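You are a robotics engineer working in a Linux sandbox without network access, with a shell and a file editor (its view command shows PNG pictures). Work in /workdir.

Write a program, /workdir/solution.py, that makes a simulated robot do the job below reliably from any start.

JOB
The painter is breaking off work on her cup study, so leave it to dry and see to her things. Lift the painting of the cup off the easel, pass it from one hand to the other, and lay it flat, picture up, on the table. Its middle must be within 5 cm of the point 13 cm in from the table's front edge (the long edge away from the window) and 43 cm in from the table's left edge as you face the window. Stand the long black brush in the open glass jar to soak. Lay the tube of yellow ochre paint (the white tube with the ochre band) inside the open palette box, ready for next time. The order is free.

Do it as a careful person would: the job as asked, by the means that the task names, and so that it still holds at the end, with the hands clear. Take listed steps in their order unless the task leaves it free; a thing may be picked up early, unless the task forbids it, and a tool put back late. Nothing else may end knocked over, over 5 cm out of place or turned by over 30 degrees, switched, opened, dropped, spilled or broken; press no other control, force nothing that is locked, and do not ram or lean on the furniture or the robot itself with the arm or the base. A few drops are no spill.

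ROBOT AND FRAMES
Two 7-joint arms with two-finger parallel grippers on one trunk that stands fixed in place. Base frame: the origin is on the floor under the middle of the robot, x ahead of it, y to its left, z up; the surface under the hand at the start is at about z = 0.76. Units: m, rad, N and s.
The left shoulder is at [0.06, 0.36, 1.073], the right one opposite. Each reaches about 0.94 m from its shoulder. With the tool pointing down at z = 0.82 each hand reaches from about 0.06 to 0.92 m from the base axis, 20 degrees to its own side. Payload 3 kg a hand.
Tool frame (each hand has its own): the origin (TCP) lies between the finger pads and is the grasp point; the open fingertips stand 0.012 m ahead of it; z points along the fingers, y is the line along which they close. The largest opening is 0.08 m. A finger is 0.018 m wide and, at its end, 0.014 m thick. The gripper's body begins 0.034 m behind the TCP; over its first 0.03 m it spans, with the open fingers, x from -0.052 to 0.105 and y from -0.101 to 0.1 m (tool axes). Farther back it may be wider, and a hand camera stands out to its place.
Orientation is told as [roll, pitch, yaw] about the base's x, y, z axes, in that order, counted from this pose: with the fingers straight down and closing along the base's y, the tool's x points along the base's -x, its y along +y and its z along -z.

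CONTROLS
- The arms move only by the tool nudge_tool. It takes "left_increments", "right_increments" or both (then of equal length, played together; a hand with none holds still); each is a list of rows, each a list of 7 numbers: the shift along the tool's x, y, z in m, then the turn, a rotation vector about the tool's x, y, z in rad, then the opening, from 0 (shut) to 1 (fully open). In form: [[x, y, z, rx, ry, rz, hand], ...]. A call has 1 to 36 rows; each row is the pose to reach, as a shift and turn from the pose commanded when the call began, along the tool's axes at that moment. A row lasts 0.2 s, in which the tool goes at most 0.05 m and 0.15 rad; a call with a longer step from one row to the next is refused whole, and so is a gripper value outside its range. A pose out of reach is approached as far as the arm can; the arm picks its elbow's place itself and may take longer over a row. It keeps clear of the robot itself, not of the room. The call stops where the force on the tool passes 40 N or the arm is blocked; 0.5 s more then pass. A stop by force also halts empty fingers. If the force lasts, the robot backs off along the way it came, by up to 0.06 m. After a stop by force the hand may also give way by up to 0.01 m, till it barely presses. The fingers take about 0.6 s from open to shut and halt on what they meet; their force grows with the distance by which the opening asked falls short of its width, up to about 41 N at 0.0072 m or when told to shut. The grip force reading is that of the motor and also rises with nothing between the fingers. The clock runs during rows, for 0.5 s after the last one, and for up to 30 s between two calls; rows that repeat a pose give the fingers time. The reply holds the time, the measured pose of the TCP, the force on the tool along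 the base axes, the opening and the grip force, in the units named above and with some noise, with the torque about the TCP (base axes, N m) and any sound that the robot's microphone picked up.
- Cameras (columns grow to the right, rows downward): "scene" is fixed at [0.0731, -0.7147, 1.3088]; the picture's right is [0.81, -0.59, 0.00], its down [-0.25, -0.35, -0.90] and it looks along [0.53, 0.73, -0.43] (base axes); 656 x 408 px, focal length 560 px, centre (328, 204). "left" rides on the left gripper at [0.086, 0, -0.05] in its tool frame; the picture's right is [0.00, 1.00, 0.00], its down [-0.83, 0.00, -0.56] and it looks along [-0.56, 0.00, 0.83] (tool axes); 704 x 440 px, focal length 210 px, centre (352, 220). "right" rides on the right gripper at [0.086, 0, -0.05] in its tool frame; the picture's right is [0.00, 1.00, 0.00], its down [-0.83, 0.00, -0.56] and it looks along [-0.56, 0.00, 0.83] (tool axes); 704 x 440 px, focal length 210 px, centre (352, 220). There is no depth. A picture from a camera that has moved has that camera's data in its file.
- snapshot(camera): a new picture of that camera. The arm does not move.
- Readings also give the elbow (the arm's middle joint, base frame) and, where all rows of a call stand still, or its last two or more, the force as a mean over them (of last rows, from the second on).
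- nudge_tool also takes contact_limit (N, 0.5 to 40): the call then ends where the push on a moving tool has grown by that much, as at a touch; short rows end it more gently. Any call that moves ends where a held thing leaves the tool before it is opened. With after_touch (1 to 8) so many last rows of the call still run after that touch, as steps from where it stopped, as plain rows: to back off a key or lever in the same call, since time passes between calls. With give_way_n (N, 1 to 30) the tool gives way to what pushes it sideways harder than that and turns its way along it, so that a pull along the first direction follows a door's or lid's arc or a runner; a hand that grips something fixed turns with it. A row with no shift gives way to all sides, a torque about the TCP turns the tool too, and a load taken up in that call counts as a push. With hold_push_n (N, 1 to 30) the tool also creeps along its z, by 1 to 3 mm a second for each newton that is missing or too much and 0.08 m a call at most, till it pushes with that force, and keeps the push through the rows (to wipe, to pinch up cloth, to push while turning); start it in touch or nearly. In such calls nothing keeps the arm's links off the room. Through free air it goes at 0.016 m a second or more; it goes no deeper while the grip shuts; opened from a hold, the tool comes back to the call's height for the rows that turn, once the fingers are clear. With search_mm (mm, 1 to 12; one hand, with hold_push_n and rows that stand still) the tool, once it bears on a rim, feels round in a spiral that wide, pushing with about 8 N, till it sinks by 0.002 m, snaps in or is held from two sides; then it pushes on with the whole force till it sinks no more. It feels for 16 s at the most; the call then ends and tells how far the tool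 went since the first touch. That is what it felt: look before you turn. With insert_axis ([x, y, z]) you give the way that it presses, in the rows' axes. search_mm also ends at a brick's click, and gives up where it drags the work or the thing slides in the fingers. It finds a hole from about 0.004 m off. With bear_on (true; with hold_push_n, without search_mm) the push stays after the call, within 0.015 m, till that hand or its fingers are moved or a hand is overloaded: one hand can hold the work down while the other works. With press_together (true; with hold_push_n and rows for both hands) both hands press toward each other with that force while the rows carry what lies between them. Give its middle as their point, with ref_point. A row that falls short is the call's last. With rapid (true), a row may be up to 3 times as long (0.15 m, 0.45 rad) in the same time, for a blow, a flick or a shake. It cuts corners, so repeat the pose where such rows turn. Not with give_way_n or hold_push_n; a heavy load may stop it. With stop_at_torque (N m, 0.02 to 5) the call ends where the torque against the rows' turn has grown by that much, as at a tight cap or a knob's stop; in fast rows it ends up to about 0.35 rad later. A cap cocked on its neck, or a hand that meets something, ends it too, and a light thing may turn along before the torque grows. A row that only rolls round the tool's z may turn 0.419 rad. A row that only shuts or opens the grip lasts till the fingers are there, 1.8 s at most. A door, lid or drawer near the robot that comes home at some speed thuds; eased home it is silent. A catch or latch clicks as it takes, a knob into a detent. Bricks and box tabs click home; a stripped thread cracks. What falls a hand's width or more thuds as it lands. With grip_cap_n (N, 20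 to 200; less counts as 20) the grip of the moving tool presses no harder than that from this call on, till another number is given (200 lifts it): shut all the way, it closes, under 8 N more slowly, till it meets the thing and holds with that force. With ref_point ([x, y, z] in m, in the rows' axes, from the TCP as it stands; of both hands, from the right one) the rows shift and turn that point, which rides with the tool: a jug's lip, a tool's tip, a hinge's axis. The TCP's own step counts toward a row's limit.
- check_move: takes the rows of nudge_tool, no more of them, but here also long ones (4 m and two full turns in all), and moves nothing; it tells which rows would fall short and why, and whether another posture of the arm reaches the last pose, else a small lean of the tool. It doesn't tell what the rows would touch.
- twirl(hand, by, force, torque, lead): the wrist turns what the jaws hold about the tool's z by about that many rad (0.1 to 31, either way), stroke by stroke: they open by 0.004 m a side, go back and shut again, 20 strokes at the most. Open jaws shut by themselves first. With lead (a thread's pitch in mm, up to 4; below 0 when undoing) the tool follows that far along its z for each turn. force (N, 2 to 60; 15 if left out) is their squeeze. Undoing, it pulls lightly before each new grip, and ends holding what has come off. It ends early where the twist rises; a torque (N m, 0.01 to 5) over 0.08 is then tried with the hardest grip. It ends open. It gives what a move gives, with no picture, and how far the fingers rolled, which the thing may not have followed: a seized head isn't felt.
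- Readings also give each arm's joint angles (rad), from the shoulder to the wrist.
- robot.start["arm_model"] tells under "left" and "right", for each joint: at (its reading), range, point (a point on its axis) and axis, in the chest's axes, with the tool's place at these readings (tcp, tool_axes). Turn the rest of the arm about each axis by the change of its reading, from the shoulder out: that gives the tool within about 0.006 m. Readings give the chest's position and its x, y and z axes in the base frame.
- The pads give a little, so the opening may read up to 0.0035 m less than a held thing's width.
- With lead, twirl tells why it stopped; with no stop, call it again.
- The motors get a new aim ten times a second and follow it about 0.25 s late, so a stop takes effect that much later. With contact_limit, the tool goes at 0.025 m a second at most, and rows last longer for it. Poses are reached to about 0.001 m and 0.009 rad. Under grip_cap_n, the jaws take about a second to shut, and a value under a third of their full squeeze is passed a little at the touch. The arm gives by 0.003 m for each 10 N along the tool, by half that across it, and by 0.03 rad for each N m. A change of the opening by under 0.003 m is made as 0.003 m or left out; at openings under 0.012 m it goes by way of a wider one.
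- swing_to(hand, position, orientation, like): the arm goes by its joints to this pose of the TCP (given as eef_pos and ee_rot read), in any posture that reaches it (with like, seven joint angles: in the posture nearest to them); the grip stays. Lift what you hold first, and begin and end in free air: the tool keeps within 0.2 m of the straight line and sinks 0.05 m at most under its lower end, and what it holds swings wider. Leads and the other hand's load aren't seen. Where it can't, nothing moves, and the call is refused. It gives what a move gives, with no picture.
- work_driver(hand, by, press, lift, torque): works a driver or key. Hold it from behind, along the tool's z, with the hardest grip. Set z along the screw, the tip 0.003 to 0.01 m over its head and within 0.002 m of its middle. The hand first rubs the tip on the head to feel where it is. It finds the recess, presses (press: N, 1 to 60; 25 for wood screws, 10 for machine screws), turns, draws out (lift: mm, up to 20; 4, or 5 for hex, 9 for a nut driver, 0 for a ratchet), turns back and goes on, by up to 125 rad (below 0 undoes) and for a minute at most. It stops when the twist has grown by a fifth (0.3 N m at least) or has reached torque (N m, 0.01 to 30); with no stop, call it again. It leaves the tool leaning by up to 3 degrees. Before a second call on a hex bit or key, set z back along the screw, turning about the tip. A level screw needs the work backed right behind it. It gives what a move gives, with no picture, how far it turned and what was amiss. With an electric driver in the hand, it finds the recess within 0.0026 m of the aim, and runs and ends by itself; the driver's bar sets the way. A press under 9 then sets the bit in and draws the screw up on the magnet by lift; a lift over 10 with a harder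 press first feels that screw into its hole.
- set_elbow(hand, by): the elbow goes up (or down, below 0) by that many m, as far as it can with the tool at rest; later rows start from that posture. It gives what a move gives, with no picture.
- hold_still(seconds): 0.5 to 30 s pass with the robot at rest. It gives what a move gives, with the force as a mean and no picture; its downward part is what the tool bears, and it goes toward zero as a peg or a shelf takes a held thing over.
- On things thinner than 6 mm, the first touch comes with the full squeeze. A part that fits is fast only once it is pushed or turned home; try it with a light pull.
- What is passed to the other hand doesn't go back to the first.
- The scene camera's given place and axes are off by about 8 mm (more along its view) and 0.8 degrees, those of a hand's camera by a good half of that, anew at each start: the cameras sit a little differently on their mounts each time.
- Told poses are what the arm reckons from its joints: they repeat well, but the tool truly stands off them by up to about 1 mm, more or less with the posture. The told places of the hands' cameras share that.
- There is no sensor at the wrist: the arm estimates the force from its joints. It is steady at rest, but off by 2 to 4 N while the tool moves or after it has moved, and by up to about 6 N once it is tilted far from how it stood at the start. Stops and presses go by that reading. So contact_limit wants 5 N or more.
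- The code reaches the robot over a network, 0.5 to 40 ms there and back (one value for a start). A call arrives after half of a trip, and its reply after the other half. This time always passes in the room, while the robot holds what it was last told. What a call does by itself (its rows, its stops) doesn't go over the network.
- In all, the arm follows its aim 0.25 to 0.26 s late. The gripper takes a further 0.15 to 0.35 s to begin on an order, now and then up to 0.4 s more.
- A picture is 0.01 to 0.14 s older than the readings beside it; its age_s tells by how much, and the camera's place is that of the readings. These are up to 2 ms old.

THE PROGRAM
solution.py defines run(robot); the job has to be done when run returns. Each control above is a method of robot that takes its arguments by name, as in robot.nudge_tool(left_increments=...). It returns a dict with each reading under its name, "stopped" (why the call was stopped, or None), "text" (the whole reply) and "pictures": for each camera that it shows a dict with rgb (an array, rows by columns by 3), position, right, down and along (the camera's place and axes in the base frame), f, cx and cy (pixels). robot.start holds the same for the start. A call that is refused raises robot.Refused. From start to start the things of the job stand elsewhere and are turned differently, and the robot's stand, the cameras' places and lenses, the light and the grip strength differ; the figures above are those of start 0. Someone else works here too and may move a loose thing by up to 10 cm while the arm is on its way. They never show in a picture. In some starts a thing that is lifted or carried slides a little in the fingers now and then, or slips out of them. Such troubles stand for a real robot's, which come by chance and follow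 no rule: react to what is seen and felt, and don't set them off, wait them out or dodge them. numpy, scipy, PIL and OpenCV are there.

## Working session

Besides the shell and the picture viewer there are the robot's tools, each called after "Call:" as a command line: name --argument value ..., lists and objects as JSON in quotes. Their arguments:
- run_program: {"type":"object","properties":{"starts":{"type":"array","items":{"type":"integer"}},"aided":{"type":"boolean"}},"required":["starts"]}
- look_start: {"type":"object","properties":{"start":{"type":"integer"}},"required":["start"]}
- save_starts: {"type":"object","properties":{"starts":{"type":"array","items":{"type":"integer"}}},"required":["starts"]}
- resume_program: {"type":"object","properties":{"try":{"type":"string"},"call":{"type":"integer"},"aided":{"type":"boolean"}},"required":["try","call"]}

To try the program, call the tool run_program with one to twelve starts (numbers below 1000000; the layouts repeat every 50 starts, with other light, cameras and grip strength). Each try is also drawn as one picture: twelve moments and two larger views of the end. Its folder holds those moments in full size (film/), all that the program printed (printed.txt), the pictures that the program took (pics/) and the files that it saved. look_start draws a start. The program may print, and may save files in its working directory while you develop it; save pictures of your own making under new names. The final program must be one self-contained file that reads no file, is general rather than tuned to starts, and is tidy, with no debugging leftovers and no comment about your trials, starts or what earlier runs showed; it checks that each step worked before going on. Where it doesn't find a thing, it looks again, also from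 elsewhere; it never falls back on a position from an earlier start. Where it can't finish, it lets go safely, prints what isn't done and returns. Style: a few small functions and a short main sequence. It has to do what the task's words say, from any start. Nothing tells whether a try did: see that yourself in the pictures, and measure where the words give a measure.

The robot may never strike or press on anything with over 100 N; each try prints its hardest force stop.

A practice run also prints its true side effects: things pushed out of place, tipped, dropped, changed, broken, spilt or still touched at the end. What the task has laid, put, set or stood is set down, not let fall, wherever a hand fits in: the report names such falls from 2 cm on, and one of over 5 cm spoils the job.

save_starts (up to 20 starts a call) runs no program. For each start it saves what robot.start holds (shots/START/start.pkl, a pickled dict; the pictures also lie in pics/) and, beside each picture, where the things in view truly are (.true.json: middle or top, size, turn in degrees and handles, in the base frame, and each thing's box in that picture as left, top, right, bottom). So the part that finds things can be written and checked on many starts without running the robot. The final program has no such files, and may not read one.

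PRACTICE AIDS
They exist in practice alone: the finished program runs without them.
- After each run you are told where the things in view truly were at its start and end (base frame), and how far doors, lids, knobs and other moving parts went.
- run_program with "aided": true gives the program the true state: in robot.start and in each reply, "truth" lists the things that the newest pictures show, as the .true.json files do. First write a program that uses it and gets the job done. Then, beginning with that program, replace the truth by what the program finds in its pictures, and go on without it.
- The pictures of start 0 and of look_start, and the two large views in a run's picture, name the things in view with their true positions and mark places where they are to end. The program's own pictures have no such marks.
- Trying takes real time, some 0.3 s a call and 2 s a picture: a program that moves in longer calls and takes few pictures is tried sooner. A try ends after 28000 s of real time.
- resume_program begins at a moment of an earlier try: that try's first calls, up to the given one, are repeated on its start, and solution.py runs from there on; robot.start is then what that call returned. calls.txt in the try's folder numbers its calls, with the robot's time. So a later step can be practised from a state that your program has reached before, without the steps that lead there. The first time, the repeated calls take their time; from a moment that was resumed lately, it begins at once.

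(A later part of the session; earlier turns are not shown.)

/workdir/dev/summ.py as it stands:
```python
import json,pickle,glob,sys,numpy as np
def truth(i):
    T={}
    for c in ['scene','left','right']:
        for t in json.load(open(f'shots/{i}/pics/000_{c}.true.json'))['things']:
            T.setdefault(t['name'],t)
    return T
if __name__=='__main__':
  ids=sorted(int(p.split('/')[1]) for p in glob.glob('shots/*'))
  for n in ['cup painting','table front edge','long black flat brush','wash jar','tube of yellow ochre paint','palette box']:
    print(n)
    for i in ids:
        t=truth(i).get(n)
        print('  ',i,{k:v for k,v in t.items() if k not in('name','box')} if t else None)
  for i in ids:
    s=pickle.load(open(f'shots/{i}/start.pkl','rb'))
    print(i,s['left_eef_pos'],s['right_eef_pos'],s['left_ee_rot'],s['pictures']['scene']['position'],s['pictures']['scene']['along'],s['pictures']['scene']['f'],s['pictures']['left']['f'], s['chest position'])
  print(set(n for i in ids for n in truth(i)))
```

View /workdir/view/s0.png

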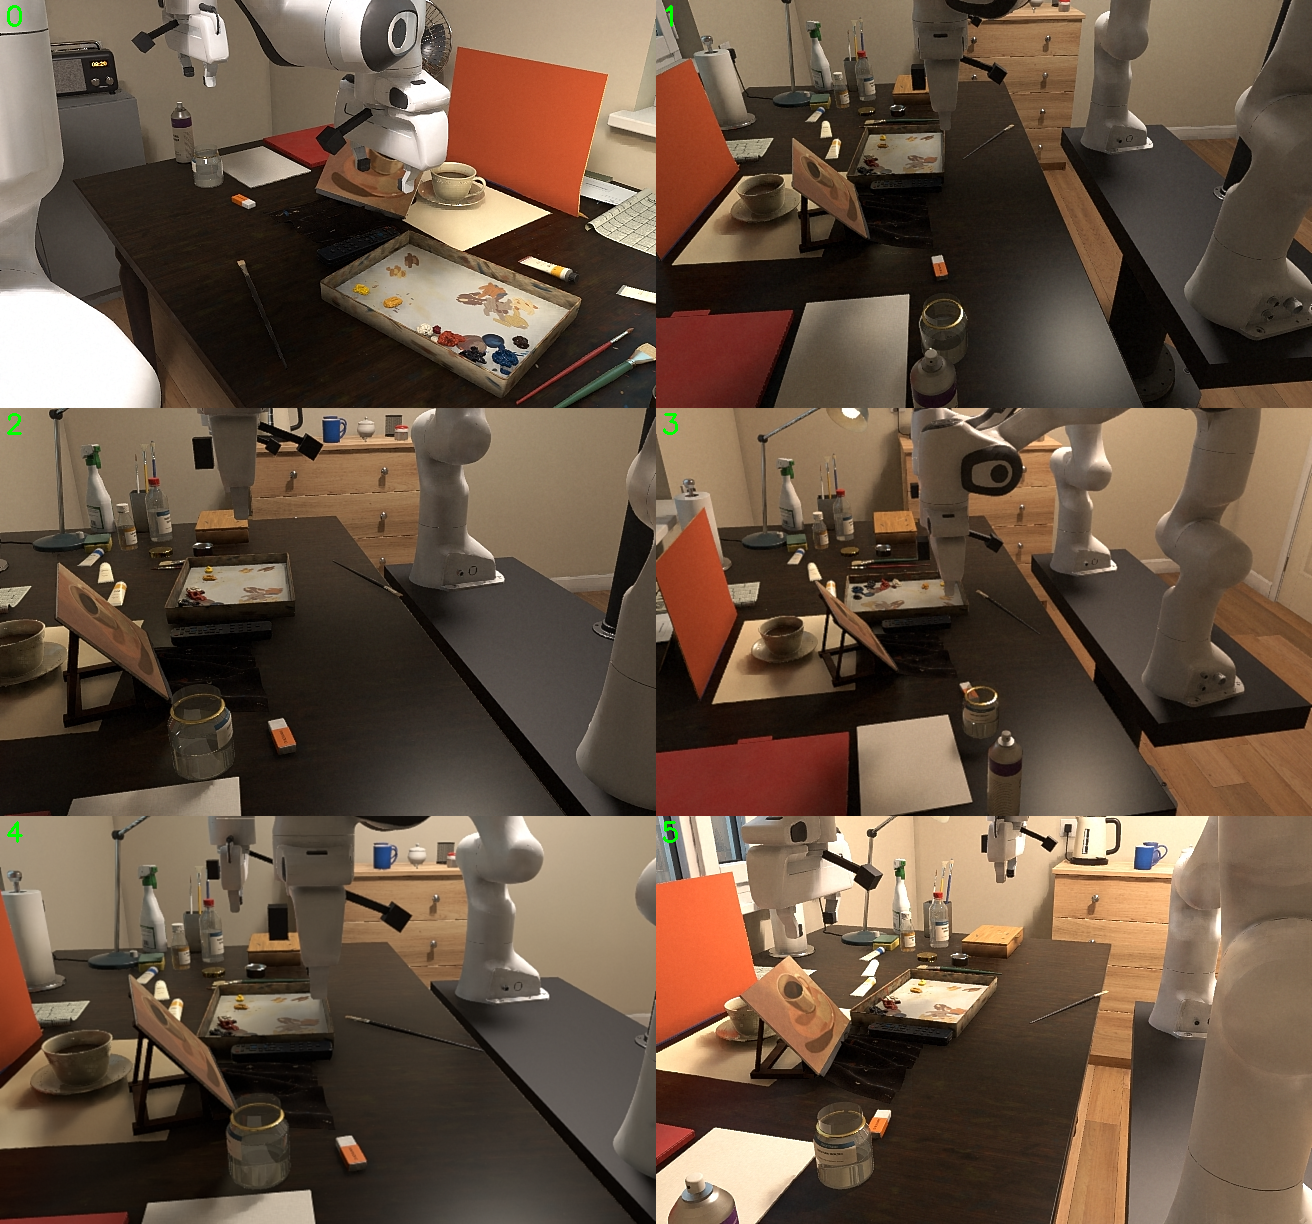

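View /workdir/view/l0.png

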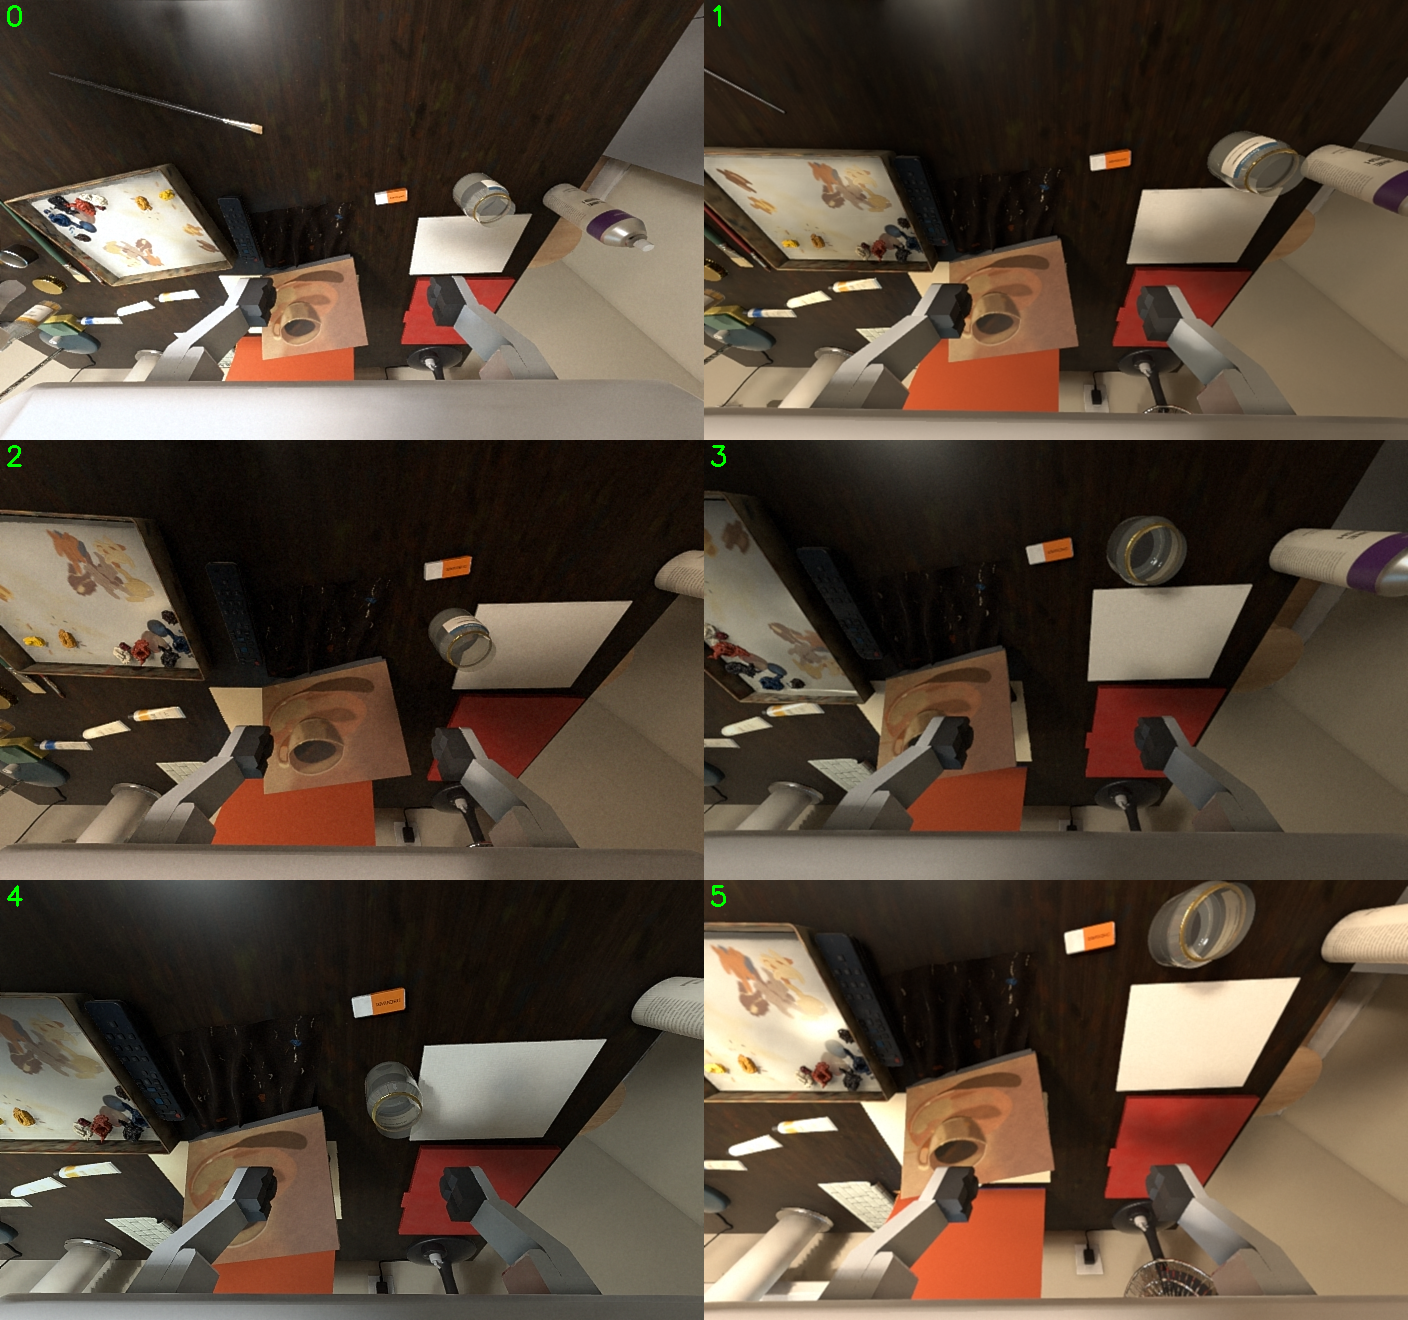

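View /workdir/view/r0.png

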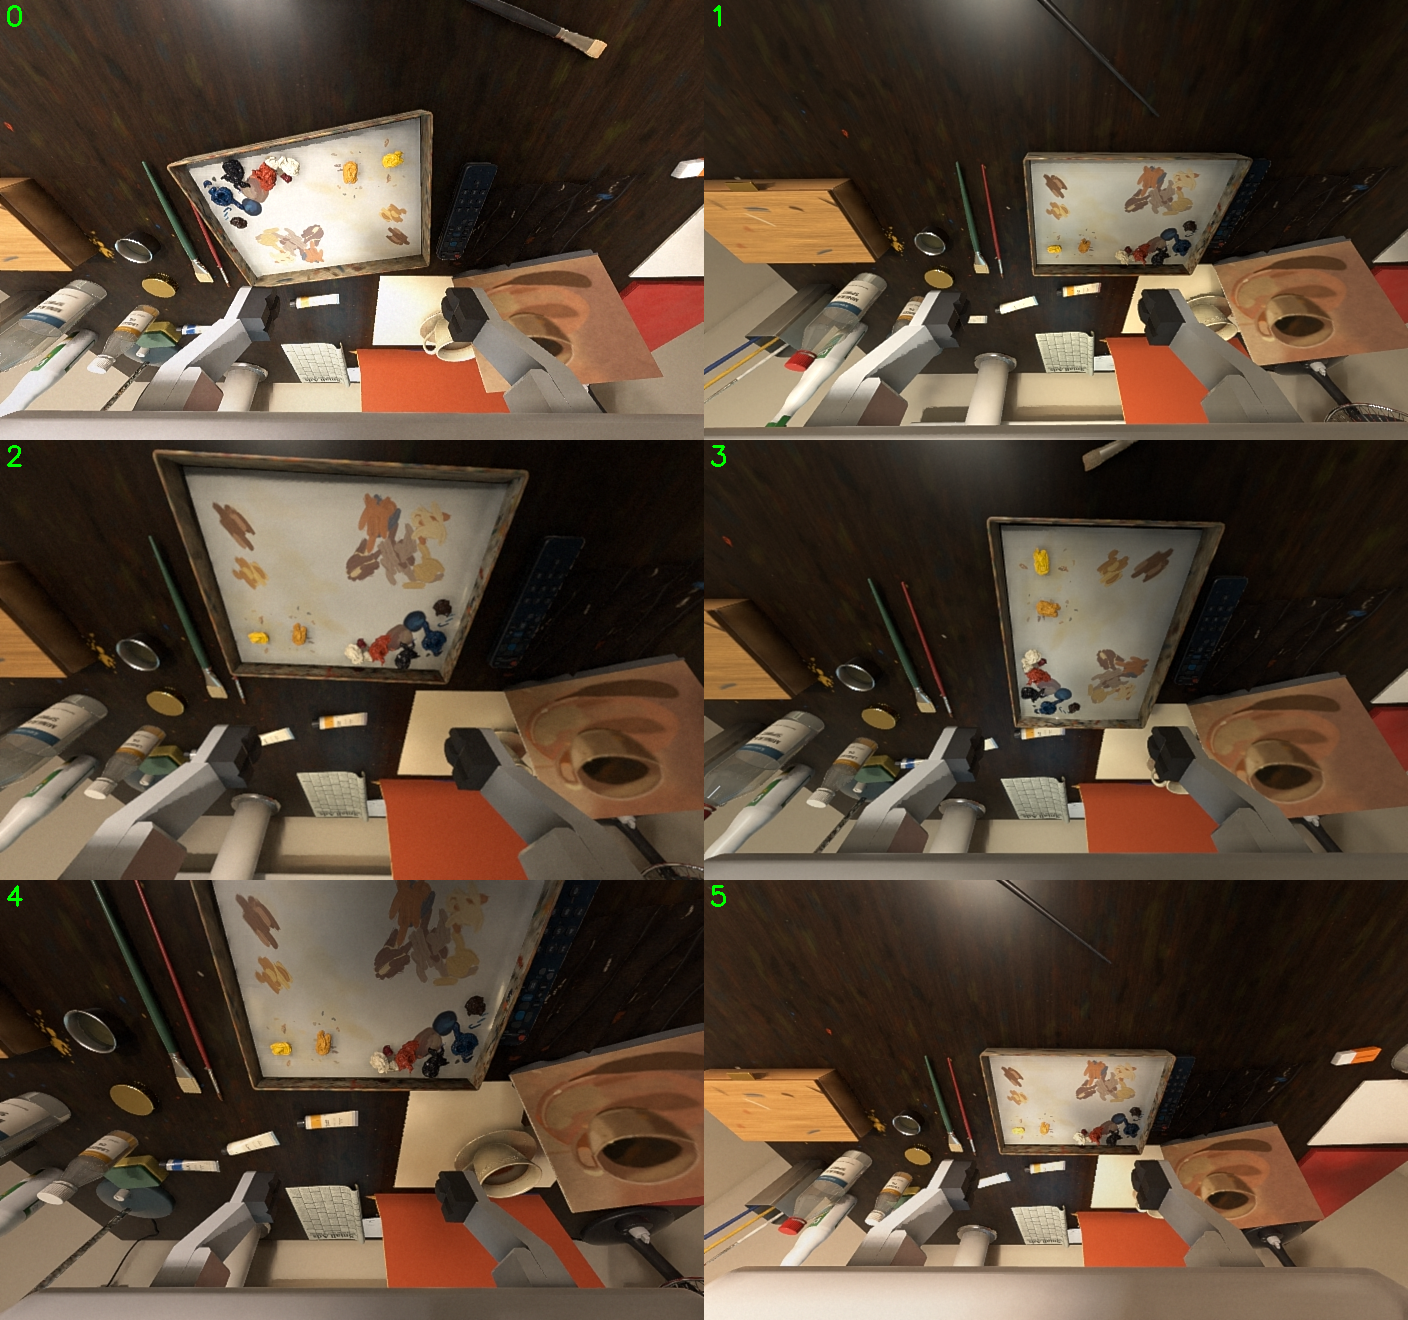

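Call:
save_starts --starts '[20,21,22,23,24,25,26,27,28,29,30,31,32,33,34,35,36,37,38,39]'

```text
shots/20: start.pkl, pics/000_scene.true.json, pics/000_right.true.json, pics/000_left.true.json
shots/21: start.pkl, pics/000_scene.true.json, pics/000_right.true.json, pics/000_left.true.json
shots/22: start.pkl, pics/000_scene.true.json, pics/000_right.true.json, pics/000_left.true.json
shots/23: start.pkl, pics/000_scene.true.json, pics/000_right.true.json, pics/000_left.true.json
shots/24: start.pkl, pics/000_scene.true.json, pics/000_right.true.json, pics/000_left.true.json
shots/25: start.pkl, pics/000_scene.true.json, pics/000_right.true.json, pics/000_left.true.json
shots/26: start.pkl, pics/000_scene.true.json, pics/000_right.true.json, pics/000_left.true.json
shots/27: start.pkl, pics/000_scene.true.json, pics/000_right.true.json, pics/000_left.true.json
shots/28: start.pkl, pics/000_scene.true.json, pics/000_right.true.json, pics/000_left.true.json
shots/29: start.pkl, pics/000_scene.true.json, pics/000_right.true.json, pics/000_left.true.json
shots/30: start.pkl, pics/000_scene.true.json, pics/000_right.true.json, pics/000_left.true.json
shots/31: start.pkl, pics/000_scene.true.json, pics/000_right.true.json, pics/000_left.true.json
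shots/32: start.pkl, pics/000_scene.true.json, pics/000_right.true.json, pics/000_left.true.json
shots/33: start.pkl, pics/000_scene.true.json, pics/000_right.true.json, pics/000_left.true.json
shots/34: start.pkl, pics/000_scene.true.json, pics/000_right.true.json, pics/000_left.true.json
shots/35: start.pkl, pics/000_scene.true.json, pics/000_right.true.json, pics/000_left.true.json
shots/36: start.pkl, pics/000_scene.true.json, pics/000_right.true.json, pics/000_left.true.json
shots/37: start.pkl, pics/000_scene.true.json, pics/000_right.true.json, pics/000_left.true.json
shots/38: start.pkl, pics/000_scene.true.json, pics/000_right.true.json, pics/000_left.true.json
shots/39: start.pkl, pics/000_scene.true.json, pics/000_right.true.json, pics/000_left.true.json
```

Call:
look_start --start 6

```text
time_s: 0.0
left_eef_pos: [0.4098, 0.5918, 1.0005]
left_ee_rot: [0.0, 0.0, 0.0]
left_contact_force: [0.0, 0.0, 0.0]
left_wrist_torque: [0.0, 0.0, 0.0]
left_opening: 0.08
left_finger_force: 0.0
left_joint angles: [-0.6, -0.288, 0.016, 2.581, 0.005, 0.848, -0.59]
left_elbow: [0.052, 0.3529, 1.399]
right_eef_pos: [0.4612, -0.2916, 1.0353]
right_ee_rot: [0.0, 0.0, 0.0]
right_contact_force: [0.0, 0.0, 0.0]
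right_wrist_torque: [0.0, 0.0, 0.0]
right_opening: 0.08
right_finger_force: 0.1
right_joint angles: [0.084, -0.386, 0.084, 2.571, 0.038, 0.956, 0.14]
right_elbow: [0.017, -0.357, 1.3972]
chest position: [0.0001, -0.0001, 1.073]
chest axes: [[1.0, -0.0002, 0.0], [0.0002, 1.0, 0.0], [0.0, 0.0, 1.0]]
pictures: runs/003_start6/pics/000_scene.png, runs/003_start6/pics/000_right.png, runs/003_start6/pics/000_left.png
```

View /workdir/runs/003_start6/pics/000_scene.png

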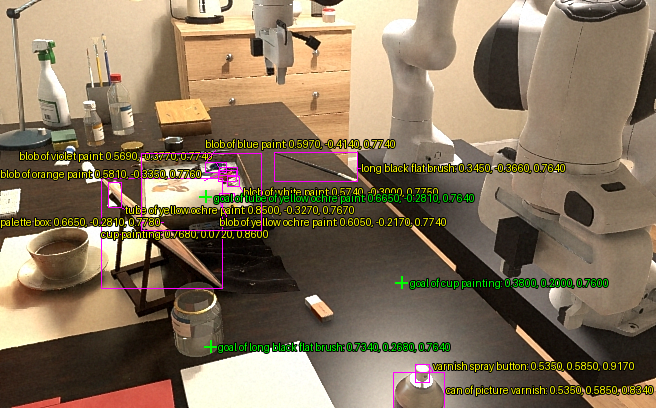

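```bash
cd /workdir; cat > dev/summ2.py <<'E'
import sys; sys.path.insert(0,'dev')
from summ import *
ids=sorted(int(p.split('/')[1]) for p in glob.glob('shots/*'))
print('table frame: origin = front-left corner')
for i in ids:
    T=truth(i); e=T['table front edge']['top']; o=np.array([e[0]-0.13,e[1]+0.83,0]) # guess
    def r(n):
        t=T.get(n)
        if not t: return None
        c=np.array(t.get('centre',t.get('top')))-np.array([e[0],e[1],0])
        return '%6.3f %6.3f %5.0f'%(c[0],c[1],t['yaw'])
    print('%2d'%i,e[:2],'|',r('cup painting'),'|',r('long black flat brush'),'|',r('wash jar'),'|',r('tube of yellow ochre paint'),'|',r('palette box'))
seen=set()
for i in ids:
    T=truth(i); e=T['table front edge']['top']
    for n,t in T.items():
        if 'key' in n or 'blob' in n: continue
        if n in('cup painting','long black flat brush','wash jar','tube of yellow ochre paint','palette box','palette','table front edge'): continue
        if n in seen: continue
        seen.add(n)
        print(i,e,{k:v for k,v in t.items() if k!='box'})
E
python3 dev/summ2.py
```

```text
table frame: origin = front-left corner
 0 [0.43, -0.1] |  0.388  0.272   -74 | -0.011  0.074    75 |  0.142  0.608  -127 |  0.470 -0.127   -90 |  0.238 -0.098   101
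 1 [0.43, -0.2] |  0.388  0.272   -74 | -0.001 -0.155  -127 |  0.146  0.642   -33 |  0.470 -0.127   -90 |  0.264 -0.063   -91
 2 [0.33, -0.2] |  0.388  0.273   -74 | -0.081 -0.149   109 |  0.250  0.480   -90 |  0.470 -0.127   -90 |  0.216 -0.118   -92
 3 [0.38, -0.1] |  0.388  0.272   -74 | -0.014  0.078   -69 |  0.151  0.565   165 |  0.470 -0.127   -90 |  0.256 -0.044   179
 4 [0.33, -0.1] |  0.388  0.272   -74 | -0.011  0.040   -42 |  0.267  0.473    96 |  0.470 -0.127   -90 |  0.265 -0.063   -91
 5 [0.38, -0.2] |  0.388  0.272   -74 | -0.067 -0.148  -121 |  0.149  0.562  -180 |  0.470 -0.127   -90 |  0.264 -0.063   -91
 6 [0.38, -0.2] |  0.388  0.272   -74 | -0.035 -0.166   118 |  0.354  0.468   103 |  0.470 -0.127   -90 |  0.285 -0.081    88
 7 [0.38, -0.15] |  0.388  0.272   -74 | -0.002 -0.013   -59 |  0.250  0.480   -90 |  0.470 -0.127   -90 |  0.294 -0.099   -94
 8 [0.43, -0.2] |  0.388  0.272   -74 | -0.056 -0.173  -126 |  0.135  0.607   -20 |  0.470 -0.127   -90 |  0.242 -0.093    97
 9 [0.38, -0.15] |  0.388  0.272   -74 | -0.055  0.057   -86 |  0.135  0.664  -118 |  0.470 -0.127   -90 |  0.265 -0.063   -91
10 [0.43, -0.15] |  0.388  0.272   -74 | -0.015 -0.131    41 |  0.237  0.473    12 |  0.470 -0.127   -90 |  0.265 -0.063   -91
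11 [0.43, -0.2] |  0.388  0.272   -74 | -0.017 -0.067    99 |  0.307  0.468    94 |  0.470 -0.127   -90 |  0.242 -0.088   -93
12 [0.38, -0.15] |  0.388  0.273   -74 | -0.012 -0.007  -140 |  0.296  0.475    96 |  0.470 -0.127   -90 |  0.265 -0.063   -91
13 [0.38, -0.15] |  0.388  0.272   -74 | -0.032 -0.233   123 |  0.148  0.550  -114 |  0.470 -0.127   -90 |  0.273 -0.088   -94
14 [0.38, -0.15] |  0.388  0.272   -74 |  0.009  0.035    72 |  0.250  0.480   -90 |  0.470 -0.127   -90 |  0.265 -0.063   -91
15 [0.38, -0.2] |  0.388  0.273   -74 | -0.064  0.041   -85 |  0.250  0.480   -90 |  0.470 -0.127   -90 |  0.207 -0.140  -175
16 [0.43, -0.15] |  0.388  0.272   -74 |  0.016 -0.084  -106 |  0.301  0.468     5 |  0.470 -0.127   -90 |  0.229 -0.120    90
17 [0.43, -0.1] |  0.388  0.272   -74 | -0.071  0.040    84 |  0.338  0.464    88 |  0.470 -0.127   -90 |  0.249 -0.120    91
18 [0.43, -0.2] |  0.388  0.273   -74 | -0.007  0.022   -58 |  0.299  0.473    98 |  0.470 -0.127   -90 |  0.244 -0.104   -86
19 [0.48, -0.15] |  0.388  0.272   -74 | -0.110 -0.220    85 |  0.250  0.480   -90 |  0.470 -0.127   -90 |  0.203 -0.047   180
20 [0.43, -0.15] |  0.388  0.273   -74 | -0.014 -0.056   118 |  0.250  0.480   -90 |  0.470 -0.127   -90 |  0.262 -0.091    97
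21 [0.38, -0.15] |  0.388  0.272   -74 | -0.037 -0.187  -109 |  0.250  0.480   -90 |  0.470 -0.127   -90 | None
22 [0.33, -0.2] |  0.388  0.272   -74 | -0.087 -0.131    92 |  0.250  0.480   -90 |  0.470 -0.127   -90 |  0.198 -0.124   -89
23 [0.38, -0.15] |  0.388  0.272   -74 | -0.054 -0.009   119 |  0.150  0.600    24 |  0.470 -0.127   -90 |  0.265 -0.063   -91
24 [0.43, -0.15] |  0.388  0.272   -74 | -0.006 -0.194  -132 |  0.151  0.544   122 |  0.470 -0.127   -90 |  0.265 -0.063   -91
25 [0.38, -0.15] |  0.388  0.272   -74 | -0.028  0.087   128 |  0.230  0.431  -177 |  0.470 -0.127   -90 |  0.265 -0.063   -91
26 [0.38, -0.2] |  0.388  0.272   -74 |  0.044 -0.010   -92 |  0.150  0.573    74 |  0.470 -0.127   -90 |  0.264 -0.063   -91
27 [0.33, -0.2] |  0.388  0.273   -74 | -0.054 -0.134   128 |  0.232  0.438  -178 |  0.470 -0.127   -90 |  0.315 -0.095   -90
28 [0.38, -0.1] |  0.388  0.272   -74 |  0.033 -0.128   -65 |  0.134  0.592   111 |  0.470 -0.127   -90 | None
29 [0.43, -0.15] |  0.388  0.273   -74 | -0.035 -0.045  -112 |  0.144  0.540  -171 |  0.470 -0.127   -90 |  0.252 -0.080    -6
30 [0.38, -0.1] |  0.388  0.272   -74 | -0.030 -0.170   133 |  0.234  0.447  -159 |  0.470 -0.127   -90 |  0.237 -0.108    91
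31 [0.38, -0.1] |  0.388  0.272   -74 |  0.057  0.033    69 |  0.313  0.464   -79 |  0.470 -0.127   -90 |  0.265 -0.063   -91
32 [0.38, -0.2] |  0.388  0.272   -74 | -0.031 -0.126  -120 |  0.234  0.473   165 |  0.470 -0.127   -90 |  0.253 -0.121   -87
33 [0.38, -0.15] |  0.388  0.272   -74 |  0.007 -0.196    94 |  0.229  0.447   -80 |  0.470 -0.127   -90 |  0.265 -0.063   -91
34 [0.38, -0.15] |  0.388  0.272   -74 |  0.004 -0.017   -89 |  0.250  0.480   -90 |  0.470 -0.127   -90 |  0.282 -0.105   -82
35 [0.38, -0.1] |  0.388  0.272   -74 |  0.056 -0.077   102 |  0.250  0.480   -90 |  0.470 -0.127   -90 |  0.265 -0.063   -91
36 [0.33, -0.15] |  0.388  0.272   -74 | -0.025 -0.165   -39 |  0.250  0.480   -90 |  0.470 -0.127   -90 |  0.263 -0.096    99
37 [0.43, -0.15] |  0.388  0.273   -74 |  0.037 -0.150    70 |  0.250  0.480   -90 |  0.470 -0.127   -90 | None
38 [0.33, -0.2] |  0.388  0.272   -74 |  0.035 -0.276  -113 |  0.250  0.480   -90 |  0.470 -0.127   -90 |  0.264 -0.063   -91
39 [0.38, -0.15] |  0.388  0.272   -74 | -0.016 -0.012   156 |  0.376  0.477  -175 |  0.470 -0.127   -90 |  0.265 -0.063   -91
1 [0.43, -0.2, 0.76] {'name': 'eraser', 'centre': [0.585, 0.25, 0.766], 'size': [0.062, 0.022, 0.012], 'yaw': -80.0, 'tilt': 0, 'foot_top_z': [0.76, 0.772]}
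1 [0.43, -0.2, 0.76] {'name': 'black paint rag', 'centre': [0.692, 0.057, 0.766], 'corners': [[0.795, -0.055, 0.761], [0.755, 0.145, 0.77], [0.597, 0.184, 0.761], [0.63, -0.051, 0.762]], 'top_z': 0.788, 'own_corners': [[0.597, 0.184, 0.761], [0.63, -0.051, 0.762], [0.795, -0.055, 0.761], [0.755, 0.145, 0.77]], 'lies_open': 0.71}
1 [0.43, -0.2, 0.76] {'name': 'red round brush', 'centre': [0.723, -0.504, 0.763], 'size': [0.27, 0.009, 0.007], 'yaw': -2.0, 'tilt': 1, 'foot_top_z': [0.758, 0.769]}
1 [0.43, -0.2, 0.76] {'name': 'table easel', 'centre': [0.824, 0.075, 0.842], 'size': [0.239, 0.142, 0.163], 'yaw': -74.0, 'tilt': 0, 'foot_top_z': [0.76, 0.924]}
3 [0.38, -0.1, 0.76] {'name': 'brush wash jar', 'centre': [0.531, 0.465, 0.806], 'size': [0.072, 0.072, 0.093], 'yaw': 165.0, 'tilt': 0, 'foot_top_z': [0.76, 0.853]}
5 [0.38, -0.2, 0.76] {'name': 'blank canvas panel', 'centre': [0.675, 0.44, 0.762], 'size': [0.24, 0.18, 0.004], 'yaw': -88.0, 'tilt': 0, 'foot_top_z': [0.76, 0.764]}
6 [0.38, -0.2, 0.76] {'name': 'varnish spray button', 'centre': [0.535, 0.585, 0.917], 'handles': [[0.535, 0.585, 0.923]], 'moves': 'slides', 'axis': [0.0, 0.0, -1.0], 'now': -0.0, 'shut_open': [0.0, 0.003]}
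6 [0.38, -0.2, 0.76] {'name': 'can of picture varnish', 'centre': [0.535, 0.585, 0.834], 'size': [0.052, 0.052, 0.148], 'yaw': -90.0, 'tilt': 0, 'foot_top_z': [0.76, 0.908]}
15 [0.38, -0.2, 0.76] {'name': 'television remote', 'centre': [0.619, -0.071, 0.77], 'size': [0.044, 0.178, 0.02], 'yaw': -90.0, 'tilt': 0, 'foot_top_z': [0.76, 0.78]}
22 [0.33, -0.2, 0.76] {'name': 'wide green brush', 'centre': [0.611, -0.544, 0.767], 'size': [0.26, 0.027, 0.013], 'yaw': -3.0, 'tilt': 1, 'foot_top_z': [0.758, 0.775]}
```

Call:
save_starts --starts '[40,41,42,43,44,45,46,47,48,49]'

```text
shots/40: start.pkl, pics/000_scene.true.json, pics/000_right.true.json, pics/000_left.true.json
shots/41: start.pkl, pics/000_scene.true.json, pics/000_right.true.json, pics/000_left.true.json
shots/42: start.pkl, pics/000_scene.true.json, pics/000_right.true.json, pics/000_left.true.json
shots/43: start.pkl, pics/000_scene.true.json, pics/000_right.true.json, pics/000_left.true.json
shots/44: start.pkl, pics/000_scene.true.json, pics/000_right.true.json, pics/000_left.true.json
shots/45: start.pkl, pics/000_scene.true.json, pics/000_right.true.json, pics/000_left.true.json
shots/46: start.pkl, pics/000_scene.true.json, pics/000_right.true.json, pics/000_left.true.json
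shots/47: start.pkl, pics/000_scene.true.json, pics/000_right.true.json, pics/000_left.true.json
shots/48: start.pkl, pics/000_scene.true.json, pics/000_right.true.json, pics/000_left.true.json
shots/49: start.pkl, pics/000_scene.true.json, pics/000_right.true.json, pics/000_left.true.json
```

```bash
cd /workdir; python3 dev/summ2.py | sed -n '42,51p'; cat > solution.py <<'E'
import numpy as np, pickle
from scipy.spatial.transform import Rotation as Rot
R0=np.diag([-1.,1,-1])
def rpy(R): return Rot.from_matrix(R@R0.T).as_euler('xyz').tolist()
def frame(z,y):
    z=np.array(z,float);z/=np.linalg.norm(z);y=np.array(y,float);y-=z*(y@z);y/=np.linalg.norm(y)
    return np.c_[np.cross(y,z),y,z]
def run(robot):
    r=robot.nudge_tool(left_increments=[[0,0,-0.03,0,0,0,1]])
    print(r['text']); print(r.keys(), r['pictures'].keys())
    r=robot.check_move(right_increments=[[-0.3,-0.1,0.2,0,0,0,1],[-0.4,-0.1,0.2,0,0,0,1]])
    print(r)
    r=robot.swing_to(hand='right',position=[0.5,-0.12,1.05],orientation=[0,0,0])
    print(r['text'])
    R=frame([0,-1,-0.3],[0,0,1])
    R=frame([0,-1,0],[1,0,0])
    print(R)
    for R,p in [(frame([0,-1,0],[1,0,0]),[0.5,0.12,1.03]),]:
        if R[2,0]>0: R=R@np.diag([-1,-1,1])
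        try:
            r=robot.swing_to(hand='left',position=p,orientation=rpy(R)); print(r['text'], rpy(R))
        except robot.Refused as e: print('refused',e)
    r=robot.snapshot(camera='left'); print(r['text'], r.keys())
    r=robot.swing_to(hand='right',position=[0.5,-0.08,1.05],orientation=[0,0,np.pi/2])
    r=robot.snapshot(camera='left')
    r=robot.snapshot(camera='scene')
    r=robot.swing_to(hand='right',position=[0.5,-0.05,1.05],orientation=[0,0,0])
    r=robot.nudge_tool(right_increments=[[0,0,0,0,0,0,0.3]])
    r=robot.snapshot(camera='left')
    print(r.get('truth'))
E
```

```text
40 [0.33, -0.15] |  0.388  0.273   -74 |  0.086 -0.256  -178 |  0.232  0.467  -156 |  0.470 -0.127   -90 | None
41 [0.38, -0.15] |  0.388  0.272   -74 | -0.032  0.015   -84 |  0.250  0.480   -90 |  0.470 -0.127   -90 |  0.246 -0.115  -176
42 [0.38, -0.15] |  0.388  0.272   -74 |  0.116 -0.162    84 |  0.237  0.460    -7 |  0.470 -0.127   -90 |  0.292 -0.087    94
43 [0.38, -0.15] |  0.388  0.272   -74 | -0.058 -0.091    91 |  0.272  0.476    94 |  0.470 -0.127   -90 |  0.201 -0.096   156
44 [0.43, -0.15] |  0.388  0.272   -74 |  0.044 -0.186  -119 |  0.130  0.590    21 |  0.470 -0.127   -90 |  0.265 -0.063   -91
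45 [0.38, -0.15] |  0.388  0.272   -74 | -0.008 -0.066   148 |  0.227  0.454    97 |  0.470 -0.127   -90 |  0.265 -0.063   -91
46 [0.38, -0.1] |  0.388  0.273   -74 |  0.024  0.016   -65 |  0.377  0.475    91 |  0.470 -0.127   -90 |  0.265 -0.063   -91
47 [0.38, -0.2] |  0.388  0.273   -74 | -0.046 -0.198   108 |  0.150  0.564   170 |  0.470 -0.127   -90 |  0.265 -0.063   -91
48 [0.33, -0.2] |  0.388  0.273   -74 | -0.044  0.020   -45 |  0.147  0.597    49 |  0.470 -0.127   -90 |  0.265 -0.063   -91
49 [0.33, -0.15] |  0.388  0.272   -74 |  0.022 -0.009  -130 |  0.156  0.677  -166 |  0.470 -0.127   -90 |  0.265 -0.063   -91
```

Call:
run_program --starts '[0]' --aided true

```text
start 0: the program ran to its end; ended at 14 s after 11 calls; force stops 0; side effects: canvas doesn't lie flat; picture: runs/005_start0/film.png
truly, at the start (base frame, m): cup painting middle [0.818, 0.172, 0.86], turned -74.0 degrees; table front edge top [0.43, -0.1, 0.76], turned -90.0 degrees; long black flat brush middle [0.419, -0.026, 0.764], turned 75.0 degrees; wash jar top [0.572, 0.508, 0.764], turned -127.0 degrees; tube of yellow ochre paint middle [0.9, -0.227, 0.767], turned -90.0 degrees; palette top [0.668, -0.198, 0.764], turned 101.0 degrees; blob of yellow ochre paint middle [0.595, -0.15, 0.773], slid to -0.0 (shut 0.0, open 0.002); blob of yellow paint middle [0.576, -0.092, 0.773], slid to -0.0 (shut 0.0, open 0.002); blob of white paint middle [0.584, -0.237, 0.775], slid to -0.0 (shut 0.0, open 0.002); blob of crimson paint middle [0.603, -0.241, 0.772], slid to -0.0 (shut 0.0, open 0.002); blob of orange paint middle [0.599, -0.27, 0.776], slid to -0.0 (shut 0.0, open 0.002); palette box middle [0.668, -0.198, 0.777], turned 101.0 degrees; remote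 number nine key middle [0.62, 0.016, 0.78], slid to -0.0 (shut 0.0, open 0.001); remote number six key middle [0.635, 0.016, 0.78], slid to -0.0 (shut 0.0, open 0.001); remote number zero key middle [0.605, 0.029, 0.78], slid to -0.0 (shut 0.0, open 0.001); remote number eight key middle [0.62, 0.029, 0.78], slid to -0.0 (shut 0.0, open 0.001)
truly, at the end (base frame, m): cup painting middle [0.818, 0.172, 0.86], turned -74.0 degrees; table front edge top [0.43, -0.1, 0.76], turned -90.0 degrees; long black flat brush middle [0.419, -0.026, 0.764], turned 75.0 degrees; wash jar top [0.572, 0.508, 0.764], turned -127.0 degrees; tube of yellow ochre paint middle [0.9, -0.227, 0.767], turned -90.0 degrees; palette top [0.668, -0.198, 0.764], turned 101.0 degrees; blob of yellow paint middle [0.576, -0.092, 0.773], slid to -0.0 (shut 0.0, open 0.002); blob of yellow ochre paint middle [0.595, -0.15, 0.773], slid to -0.0 (shut 0.0, open 0.002); television remote middle [0.669, 0.029, 0.77], turned -90.0 degrees; black paint rag middle [0.692, 0.157, 0.766], its own corners [[0.597, 0.284, 0.761], [0.63, 0.049, 0.762], [0.795, 0.045, 0.761], [0.755, 0.245, 0.77]], 71% lying open; blob of white paint middle [0.584, -0.237, 0.775], slid to -0.0 (shut 0.0, open 0.002); blob of crimson paint middle [0.603, -0.241, 0.772], slid to -0.0 (shut 0.0, open 0.002); eraser middle [0.585, 0.35, 0.766], turned -80.0 degrees; palette box middle [0.668, -0.198, 0.777], turned 101.0 degrees; blob of orange paint middle [0.599, -0.27, 0.776], slid to -0.0 (shut 0.0, open 0.002); table easel middle [0.824, 0.175, 0.842], turned -74.0 degrees
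truly, parts that move: blob of yellow ochre paint slides from 0 (shut) to 2 (open) mm: -0 at the start, -0 to -0 on the way, -0 at the end; blob of yellow paint slides from 0 (shut) to 2 (open) mm: -0 at the start, -0 to -0 on the way, -0 at the end; blob of white paint slides from 0 (shut) to 2 (open) mm: -0 at the start, -0 to -0 on the way, -0 at the end; blob of crimson paint slides from 0 (shut) to 2 (open) mm: -0 at the start, -0 to -0 on the way, -0 at the end; blob of orange paint slides from 0 (shut) to 2 (open) mm: -0 at the start, -0 to -0 on the way, -0 at the end; remote number nine key slides from 0 (shut) to 1 (open) mm: -0 at the start, -0 to -0 on the way, -0 at the end; remote number six key slides from 0 (shut) to 1 (open) mm: -0 at the start, -0 to -0 on the way, -0 at the end; remote number zero key slides from 0 (shut) to 1 (open) mm: -0 at the start, -0 to -0 on the way, -0 at the end
8, 0.172, 0.86], 'size': [0.24, 0.18, 0.004], 'yaw': -74.0, 'tilt': 52, 'foot_top_z': [0.787, 0.932]}, {'name': 'table front edge', 'top': [0.43, -0.1, 0.76], 'size': [1.44, 0.22], 'yaw': -90.0}, {'name': 'long black flat brush', 'centre': [0.419, -0.026, 0.764], 'size': [0.305, 0.011, 0.009], 'yaw': 75.0, 'tilt': 1, 'foot_top_z': [0.757, 0.77]}, {'name': 'wash jar', 'top': [0.572, 0.508, 0.764], 'size': [0.049, 0.049], 'yaw': -127.0}, {'name': 'tube of yellow ochre paint', 'centre': [0.9, -0.227, 0.767], 'size': [0.024, 0.035, 0.104], 'yaw': -90.0, 'tilt': 83, 'foot_top_z': [0.749, 0.785]}, {'name': 'palette', 'top': [0.668, -0.198, 0.764], 'size': [0.325, 0.24], 'yaw': 101.0}, {'name': 'remote number zero key', 'centre': [0.605, 0.029, 0.78], 'handles': [[0.605, 0.029, 0.782]], 'moves': 'slides', 'axis': [0.0, 0.0, -1.0], 'now': -0.0, 'shut_open': [0.0, 0.001]}, {'name':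 'remote number seven key', 'centre': [0.62, 0.042, 0.78], 'handles': [[0.62, 0.042, 0.782]], 'moves': 'slides', 'axis': [0.0, 0.0, -1.0], 'now': -0.0, 'shut_open': [0.0, 0.001]}, {'name': 'blob of yellow paint', 'centre': [0.576, -0.092, 0.773], 'moves': 'slides', 'axis': [0.0, 0.0, -1.0], 'now': -0.0, 'shut_open': [0.0, 0.002]}, {'name': 'remote number eight key', 'centre': [0.62, 0.029, 0.78], 'handles': [[0.62, 0.029, 0.782]], 'moves': 'slides', 'axis': [0.0, 0.0, -1.0], 'now': -0.0, 'shut_open': [0.0, 0.001]}, {'name': 'remote number four key', 'centre': [0.635, 0.042, 0.78], 'handles': [[0.635, 0.042, 0.782]], 'moves': 'slides', 'axis': [0.0, 0.0, -1.0], 'now': -0.0, 'shut_open': [0.0, 0.001]}, {'name': 'remote number nine key', 'centre': [0.62, 0.016, 0.78], 'handles': [[0.62, 0.016, 0.782]], 'moves': 'slides', 'axis': [0.0, 0.0, -1.0], 'now': -0.0, 'shut_open': [0.0, 0.001]}, {'name': 'remote number five key', 'centre': [0.635, 0.029, 0.78], 'handles': [[0.635, 0.029, 0.782]], 'moves': 'slides', 'axis': [0.0, 0.0, -1.0], 'now': -0.0, 'shut_open': [0.0, 0.001]}, {'name': 'remote number six key', 'centre': [0.635, 0.016, 0.78], 'handles': [[0.635, 0.016, 0.782]], 'moves': 'slides', 'axis': [0.0, 0.0, -1.0], 'now': -0.0, 'shut_open': [0.0, 0.001]}, {'name': 'blob of yellow ochre paint', 'centre': [0.595, -0.15, 0.773], 'moves': 'slides', 'axis': [0.0, 0.0, -1.0], 'now': -0.0, 'shut_open': [0.0, 0.002]}, {'name': 'remote pause key', 'centre': [0.684, 0.026, 0.78], 'handles': [[0.684, 0.026, 0.782]], 'moves': 'slides', 'axis': [0.0, 0.0, -1.0], 'now': -0.0, 'shut_open': [0.0, 0.001]}]
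```

```bash
cd /workdir; ls runs/005_start0 runs/005_start0/*/; cat runs/005_start0/calls.txt; cut -c1-900 runs/005_start0/printed.txt | head -90
```

```text
runs/005_start0:
calls.txt
film
film.png
pics
printed.txt
solution.py

runs/005_start0/film/:
00_0s.png
01_0s.png
02_7s.png
03_7s.png
04_7s.png
05_7s.png
06_9s.png
07_9s.png
08_9s.png
09_9s.png
10_14s.png
11_14s.png

runs/005_start0/pics/:
000_left.json
000_left.png
000_right.json
000_right.png
000_scene.json
000_scene.png
006_left.json
006_left.png
008_left.json
008_left.png
009_scene.json
009_scene.png
012_left.json
012_left.png
1 1.2 s nudge_tool
2 1.2 s check_move
3 2.3 s swing_to
4 6.6 s swing_to
5 6.6 s snapshot
6 9.3 s swing_to
7 9.3 s snapshot
8 9.4 s snapshot
9 12.2 s swing_to
10 13.7 s nudge_tool
11 13.7 s snapshot
time_s: 1.2
left_eef_pos: [0.4747, 0.2711, 1.1125]
left_ee_rot: [0.002, -0.002, -0.002]
left_contact_force: [0.0, -0.4, 2.3]
left_wrist_torque: [0.05, 0.0, -0.11]
left_opening: 0.08
left_finger_force: 0.0
left_joint angles: [0.082, -0.41, 0.117, 2.384, 0.049, 1.164, 0.168]
left_elbow: [0.0091, 0.3541, 1.3948]
right_eef_pos: [0.5692, -0.1425, 1.0038]
right_ee_rot: [0.0, 0.0, 0.0]
right_contact_force: [0.3, 0.4, -0.3]
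right_wrist_torque: [-0.05, -0.01, 0.03]
right_opening: 0.08
right_finger_force: 0.0
right_joint angles: [0.311, 0.093, 0.096, 2.135, -0.01, 0.913, 0.412]
right_elbow: [0.1634, -0.3189, 1.38]
left joints allow a turn about the tool's z of: [4.712, -2.793]
chest position: [-0.0, -0.0001, 1.0731]
chest axes: [[1.0, 0.0, 0.0], [0.0, 1.0, 0.0], [0.0, 0.0, 1.0]]
dict_keys(['stopped', 'text', 'time_s', 'left_eef_pos', 'left_ee_rot', 'left_contact_force', 'left_wrist_torque', 'left_opening', 'left_finger_force', 'left_joint angles', 'left_elbow', 'right_eef_pos', 'right_ee_rot', 'right_contact_force', 'right_wrist_torque', 'right_opening', 'right_finger_force', 'right_joint angles', 'right_elbow', "left joints allow a turn about the tool's z of", 'chest position', 'chest axes', 'truth', 'pictures']) dict_keys([])
{'stopped': None, 'text': 'right hand would fall short: row 1, 2 (row 1: the arm is stretched; short by 0.016 m and 0.0 rad; no clear posture reaches the last pose from here)', 'right hand would fall short': 'row 1, 2 (row 1: the arm is stretched; short by 0.016 m and 0.0 rad; no clear posture reaches the last pose from here)', 'truth': [{'name': 'cup painting', 'centre': [0.818, 0.172, 0.86], 'size': [0.24, 0.18, 0.004], 'yaw': -74.0, 'tilt': 52, 'foot_top_z': [0.787, 0.932]}, {'name': 'table front edge', 'top': [0.43, -0.1, 0.76], 'size': [1.44, 0.22], 'yaw': -90.0}, {'name': 'long black flat brush', 'centre': [0.419, -0.026, 0.764], 'size': [0.305, 0.011, 0.009], 'yaw': 75.0, 'tilt': 1, 'foot_top_z': [0.757, 0.77]}, {'name': 'wash jar', 'top': [0.572, 0.508, 0.764], 'size': [0.049, 0.049], 'yaw': -127.0}, {'name': 'tube of yellow ochre paint', 'centre': [0.9, -0.227, 0.767], 'size': [
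time_s: 2.3
left_eef_pos: [0.4746, 0.2711, 1.1124]
left_ee_rot: [0.002, 0.0, -0.002]
left_contact_force: [0.9, 0.3, 1.9]
left_wrist_torque: [-0.12, 0.06, 0.02]
left_opening: 0.08
left_finger_force: 0.1
left_joint angles: [0.082, -0.41, 0.117, 2.384, 0.049, 1.164, 0.168]
left_elbow: [0.0091, 0.3541, 1.3948]
right_eef_pos: [0.4997, -0.1202, 1.0504]
right_ee_rot: [0.0, -0.004, 0.0]
right_contact_force: [1.9, 0.3, -0.5]
right_wrist_torque: [-0.03, 0.13, -0.02]
right_opening: 0.08
right_finger_force: 0.0
right_joint angles: [0.49, -0.117, 0.01, 2.262, 0.0, 0.993, 0.499]
right_elbow: [0.099, -0.338, 1.3961]
chest position: [-0.0001, 0.0, 1.0731]
chest axes: [[1.0, -0.0001, 0.0], [0.0001, 1.0, -0.0001], [0.0, 0.0001, 1.0]]
[[ 0.  1.  0.]
 [ 0.  0. -1.]
 [-1.  0.  0.]]
time_s: 6.6
left_eef_pos: [0.5003, 0.1205, 1.0303]
left_ee_rot: [-0.878, -1.571, -0.696]
left_contact_force: [-0.2, -1.5, 5.1]
left_wrist_torque: [0.56, 0.06, -0.12]
left_opening: 0.08
left_finger_force: 0.2
left_joint angles: [0.061, 0.099, 0.023, 2.457, 1.635, 1.524, -2.559]
left_elbow: [0.1729, 0.3509, 1.379]
right_eef_pos: [0.5001, -0.1202, 1.0502]
right_ee_rot: [0.0, 0.0, 0.0]
right_contact_force: [0.3, -0.2, -0.1]
right_wrist_torque: [-0.01, 0.03, -0.12]
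right_opening: 0.08
right_finger_force: 0.0
right_joint angles: [0.489, -0.115, 0.009, 2.258, 0.002, 0.997, 0.497]
right_elbow: [0.1001, -0.338, 1.3959]
chest position: [-0.0, -0.0001, 1.0731]
chest axes: [[1.0, 0.0, 0.0], [0.0, 1.0, 0.0], [0.0, 0.0, 1.0]] [-1.5707963267948966, -1.5707963267948966, 0.0]
taken dict_keys(['stopped', 'text', 'taken', 'truth', 'pictures'])
[{'name': 'cup painting', 'centre': [0.818, 0.172, 0.86], 'size': [0.24, 0.18, 0.004], 'yaw': -74.0, 'tilt': 52, 'foot_top_z': [0.787, 0.932]}, {'name': 'table front edge', 'top': [0.43, -0.1, 0.76], 'size': [1.44, 0.22], 'yaw': -90.0}, {'name': 'long black flat brush', 'centre': [0.419, -0.026, 0.764], 'size': [0.305, 0.011, 0.009], 'yaw': 75.0, 'tilt': 1, 'foot_top_z': [0.757, 0.77]}, {'name': 'wash jar', 'top': [0.572, 0.508, 0.764], 'size': [0.049, 0.049], 'yaw': -127.0}, {'name': 'tube of yellow ochre paint', 'centre': [0.9, -0.227, 0.767], 'size': [0.024, 0.035, 0.104], 'yaw': -90.0, 'tilt': 83, 'foot_top_z': [0.749, 0.785]}, {'name': 'palette', 'top': [0.668, -0.198, 0.764], 'size': [0.325, 0.24], 'yaw': 101.0}, {'name': 'remote number zero key', 'centre': [0.605, 0.029, 0.78], 'handles': [[0.605, 0.029, 0.782]], 'moves': 'slides', 'axis': [0.0, 0.0, -1.0], 'now': -0.0, 'shut_open
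```

```bash
cd /workdir; cat > dev/grid.py <<'E'
import sys,cv2,numpy as np
# usage: grid.py out cols scale files...
out,cols,sc=sys.argv[1],int(sys.argv[2]),float(sys.argv[3])
ims=[cv2.imread(f) for f in sys.argv[4:]]
ims=[cv2.resize(i,None,fx=sc,fy=sc,interpolation=cv2.INTER_AREA if sc<1 else cv2.INTER_CUBIC) for i in ims]
H=max(i.shape[0] for i in ims);W=max(i.shape[1] for i in ims)
o=np.zeros((H*((len(ims)+cols-1)//cols),W*cols,3),np.uint8)
for k,(i,f) in enumerate(zip(ims,sys.argv[4:])):
    y,x=k//cols*H,k%cols*W
    o[y:y+i.shape[0],x:x+i.shape[1]]=i
    cv2.putText(o,'/'.join(f.split('/')[1:]).replace('/pics','').replace('.png',''),(x+3,y+14),0,0.45,(0,255,0),1)
cv2.imwrite(out,o)
E
d=runs/005_start0/pics; python3 dev/grid.py view/a.png 2 1 $d/006_left.png $d/008_left.png $d/009_scene.png $d/012_left.png; cat $d/0{06,08,12}_left.json
```

```text
{"position": [0.5006, 0.1712, 0.9454], "right": [1.0, -0.0023, -0.0027], "down": [0.0035, 0.5612, 0.8276], "along": [-0.0004, -0.8276, 0.5612], "f": 210.1, "cx": 352.0, "cy": 220.0, "age_s": 0.096}{"position": [0.5, 0.1707, 0.9445], "right": [1.0, -0.0024, -0.0036], "down": [0.0043, 0.561, 0.8278], "along": [0.0001, -0.8278, 0.561], "f": 210.1, "cx": 352.0, "cy": 220.0, "age_s": 0.112}{"position": [0.5001, 0.1708, 0.9445], "right": [1.0, -0.0024, -0.0036], "down": [0.0042, 0.561, 0.8278], "along": [0.0, -0.8278, 0.561], "f": 210.1, "cx": 352.0, "cy": 220.0, "age_s": 0.118}
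```

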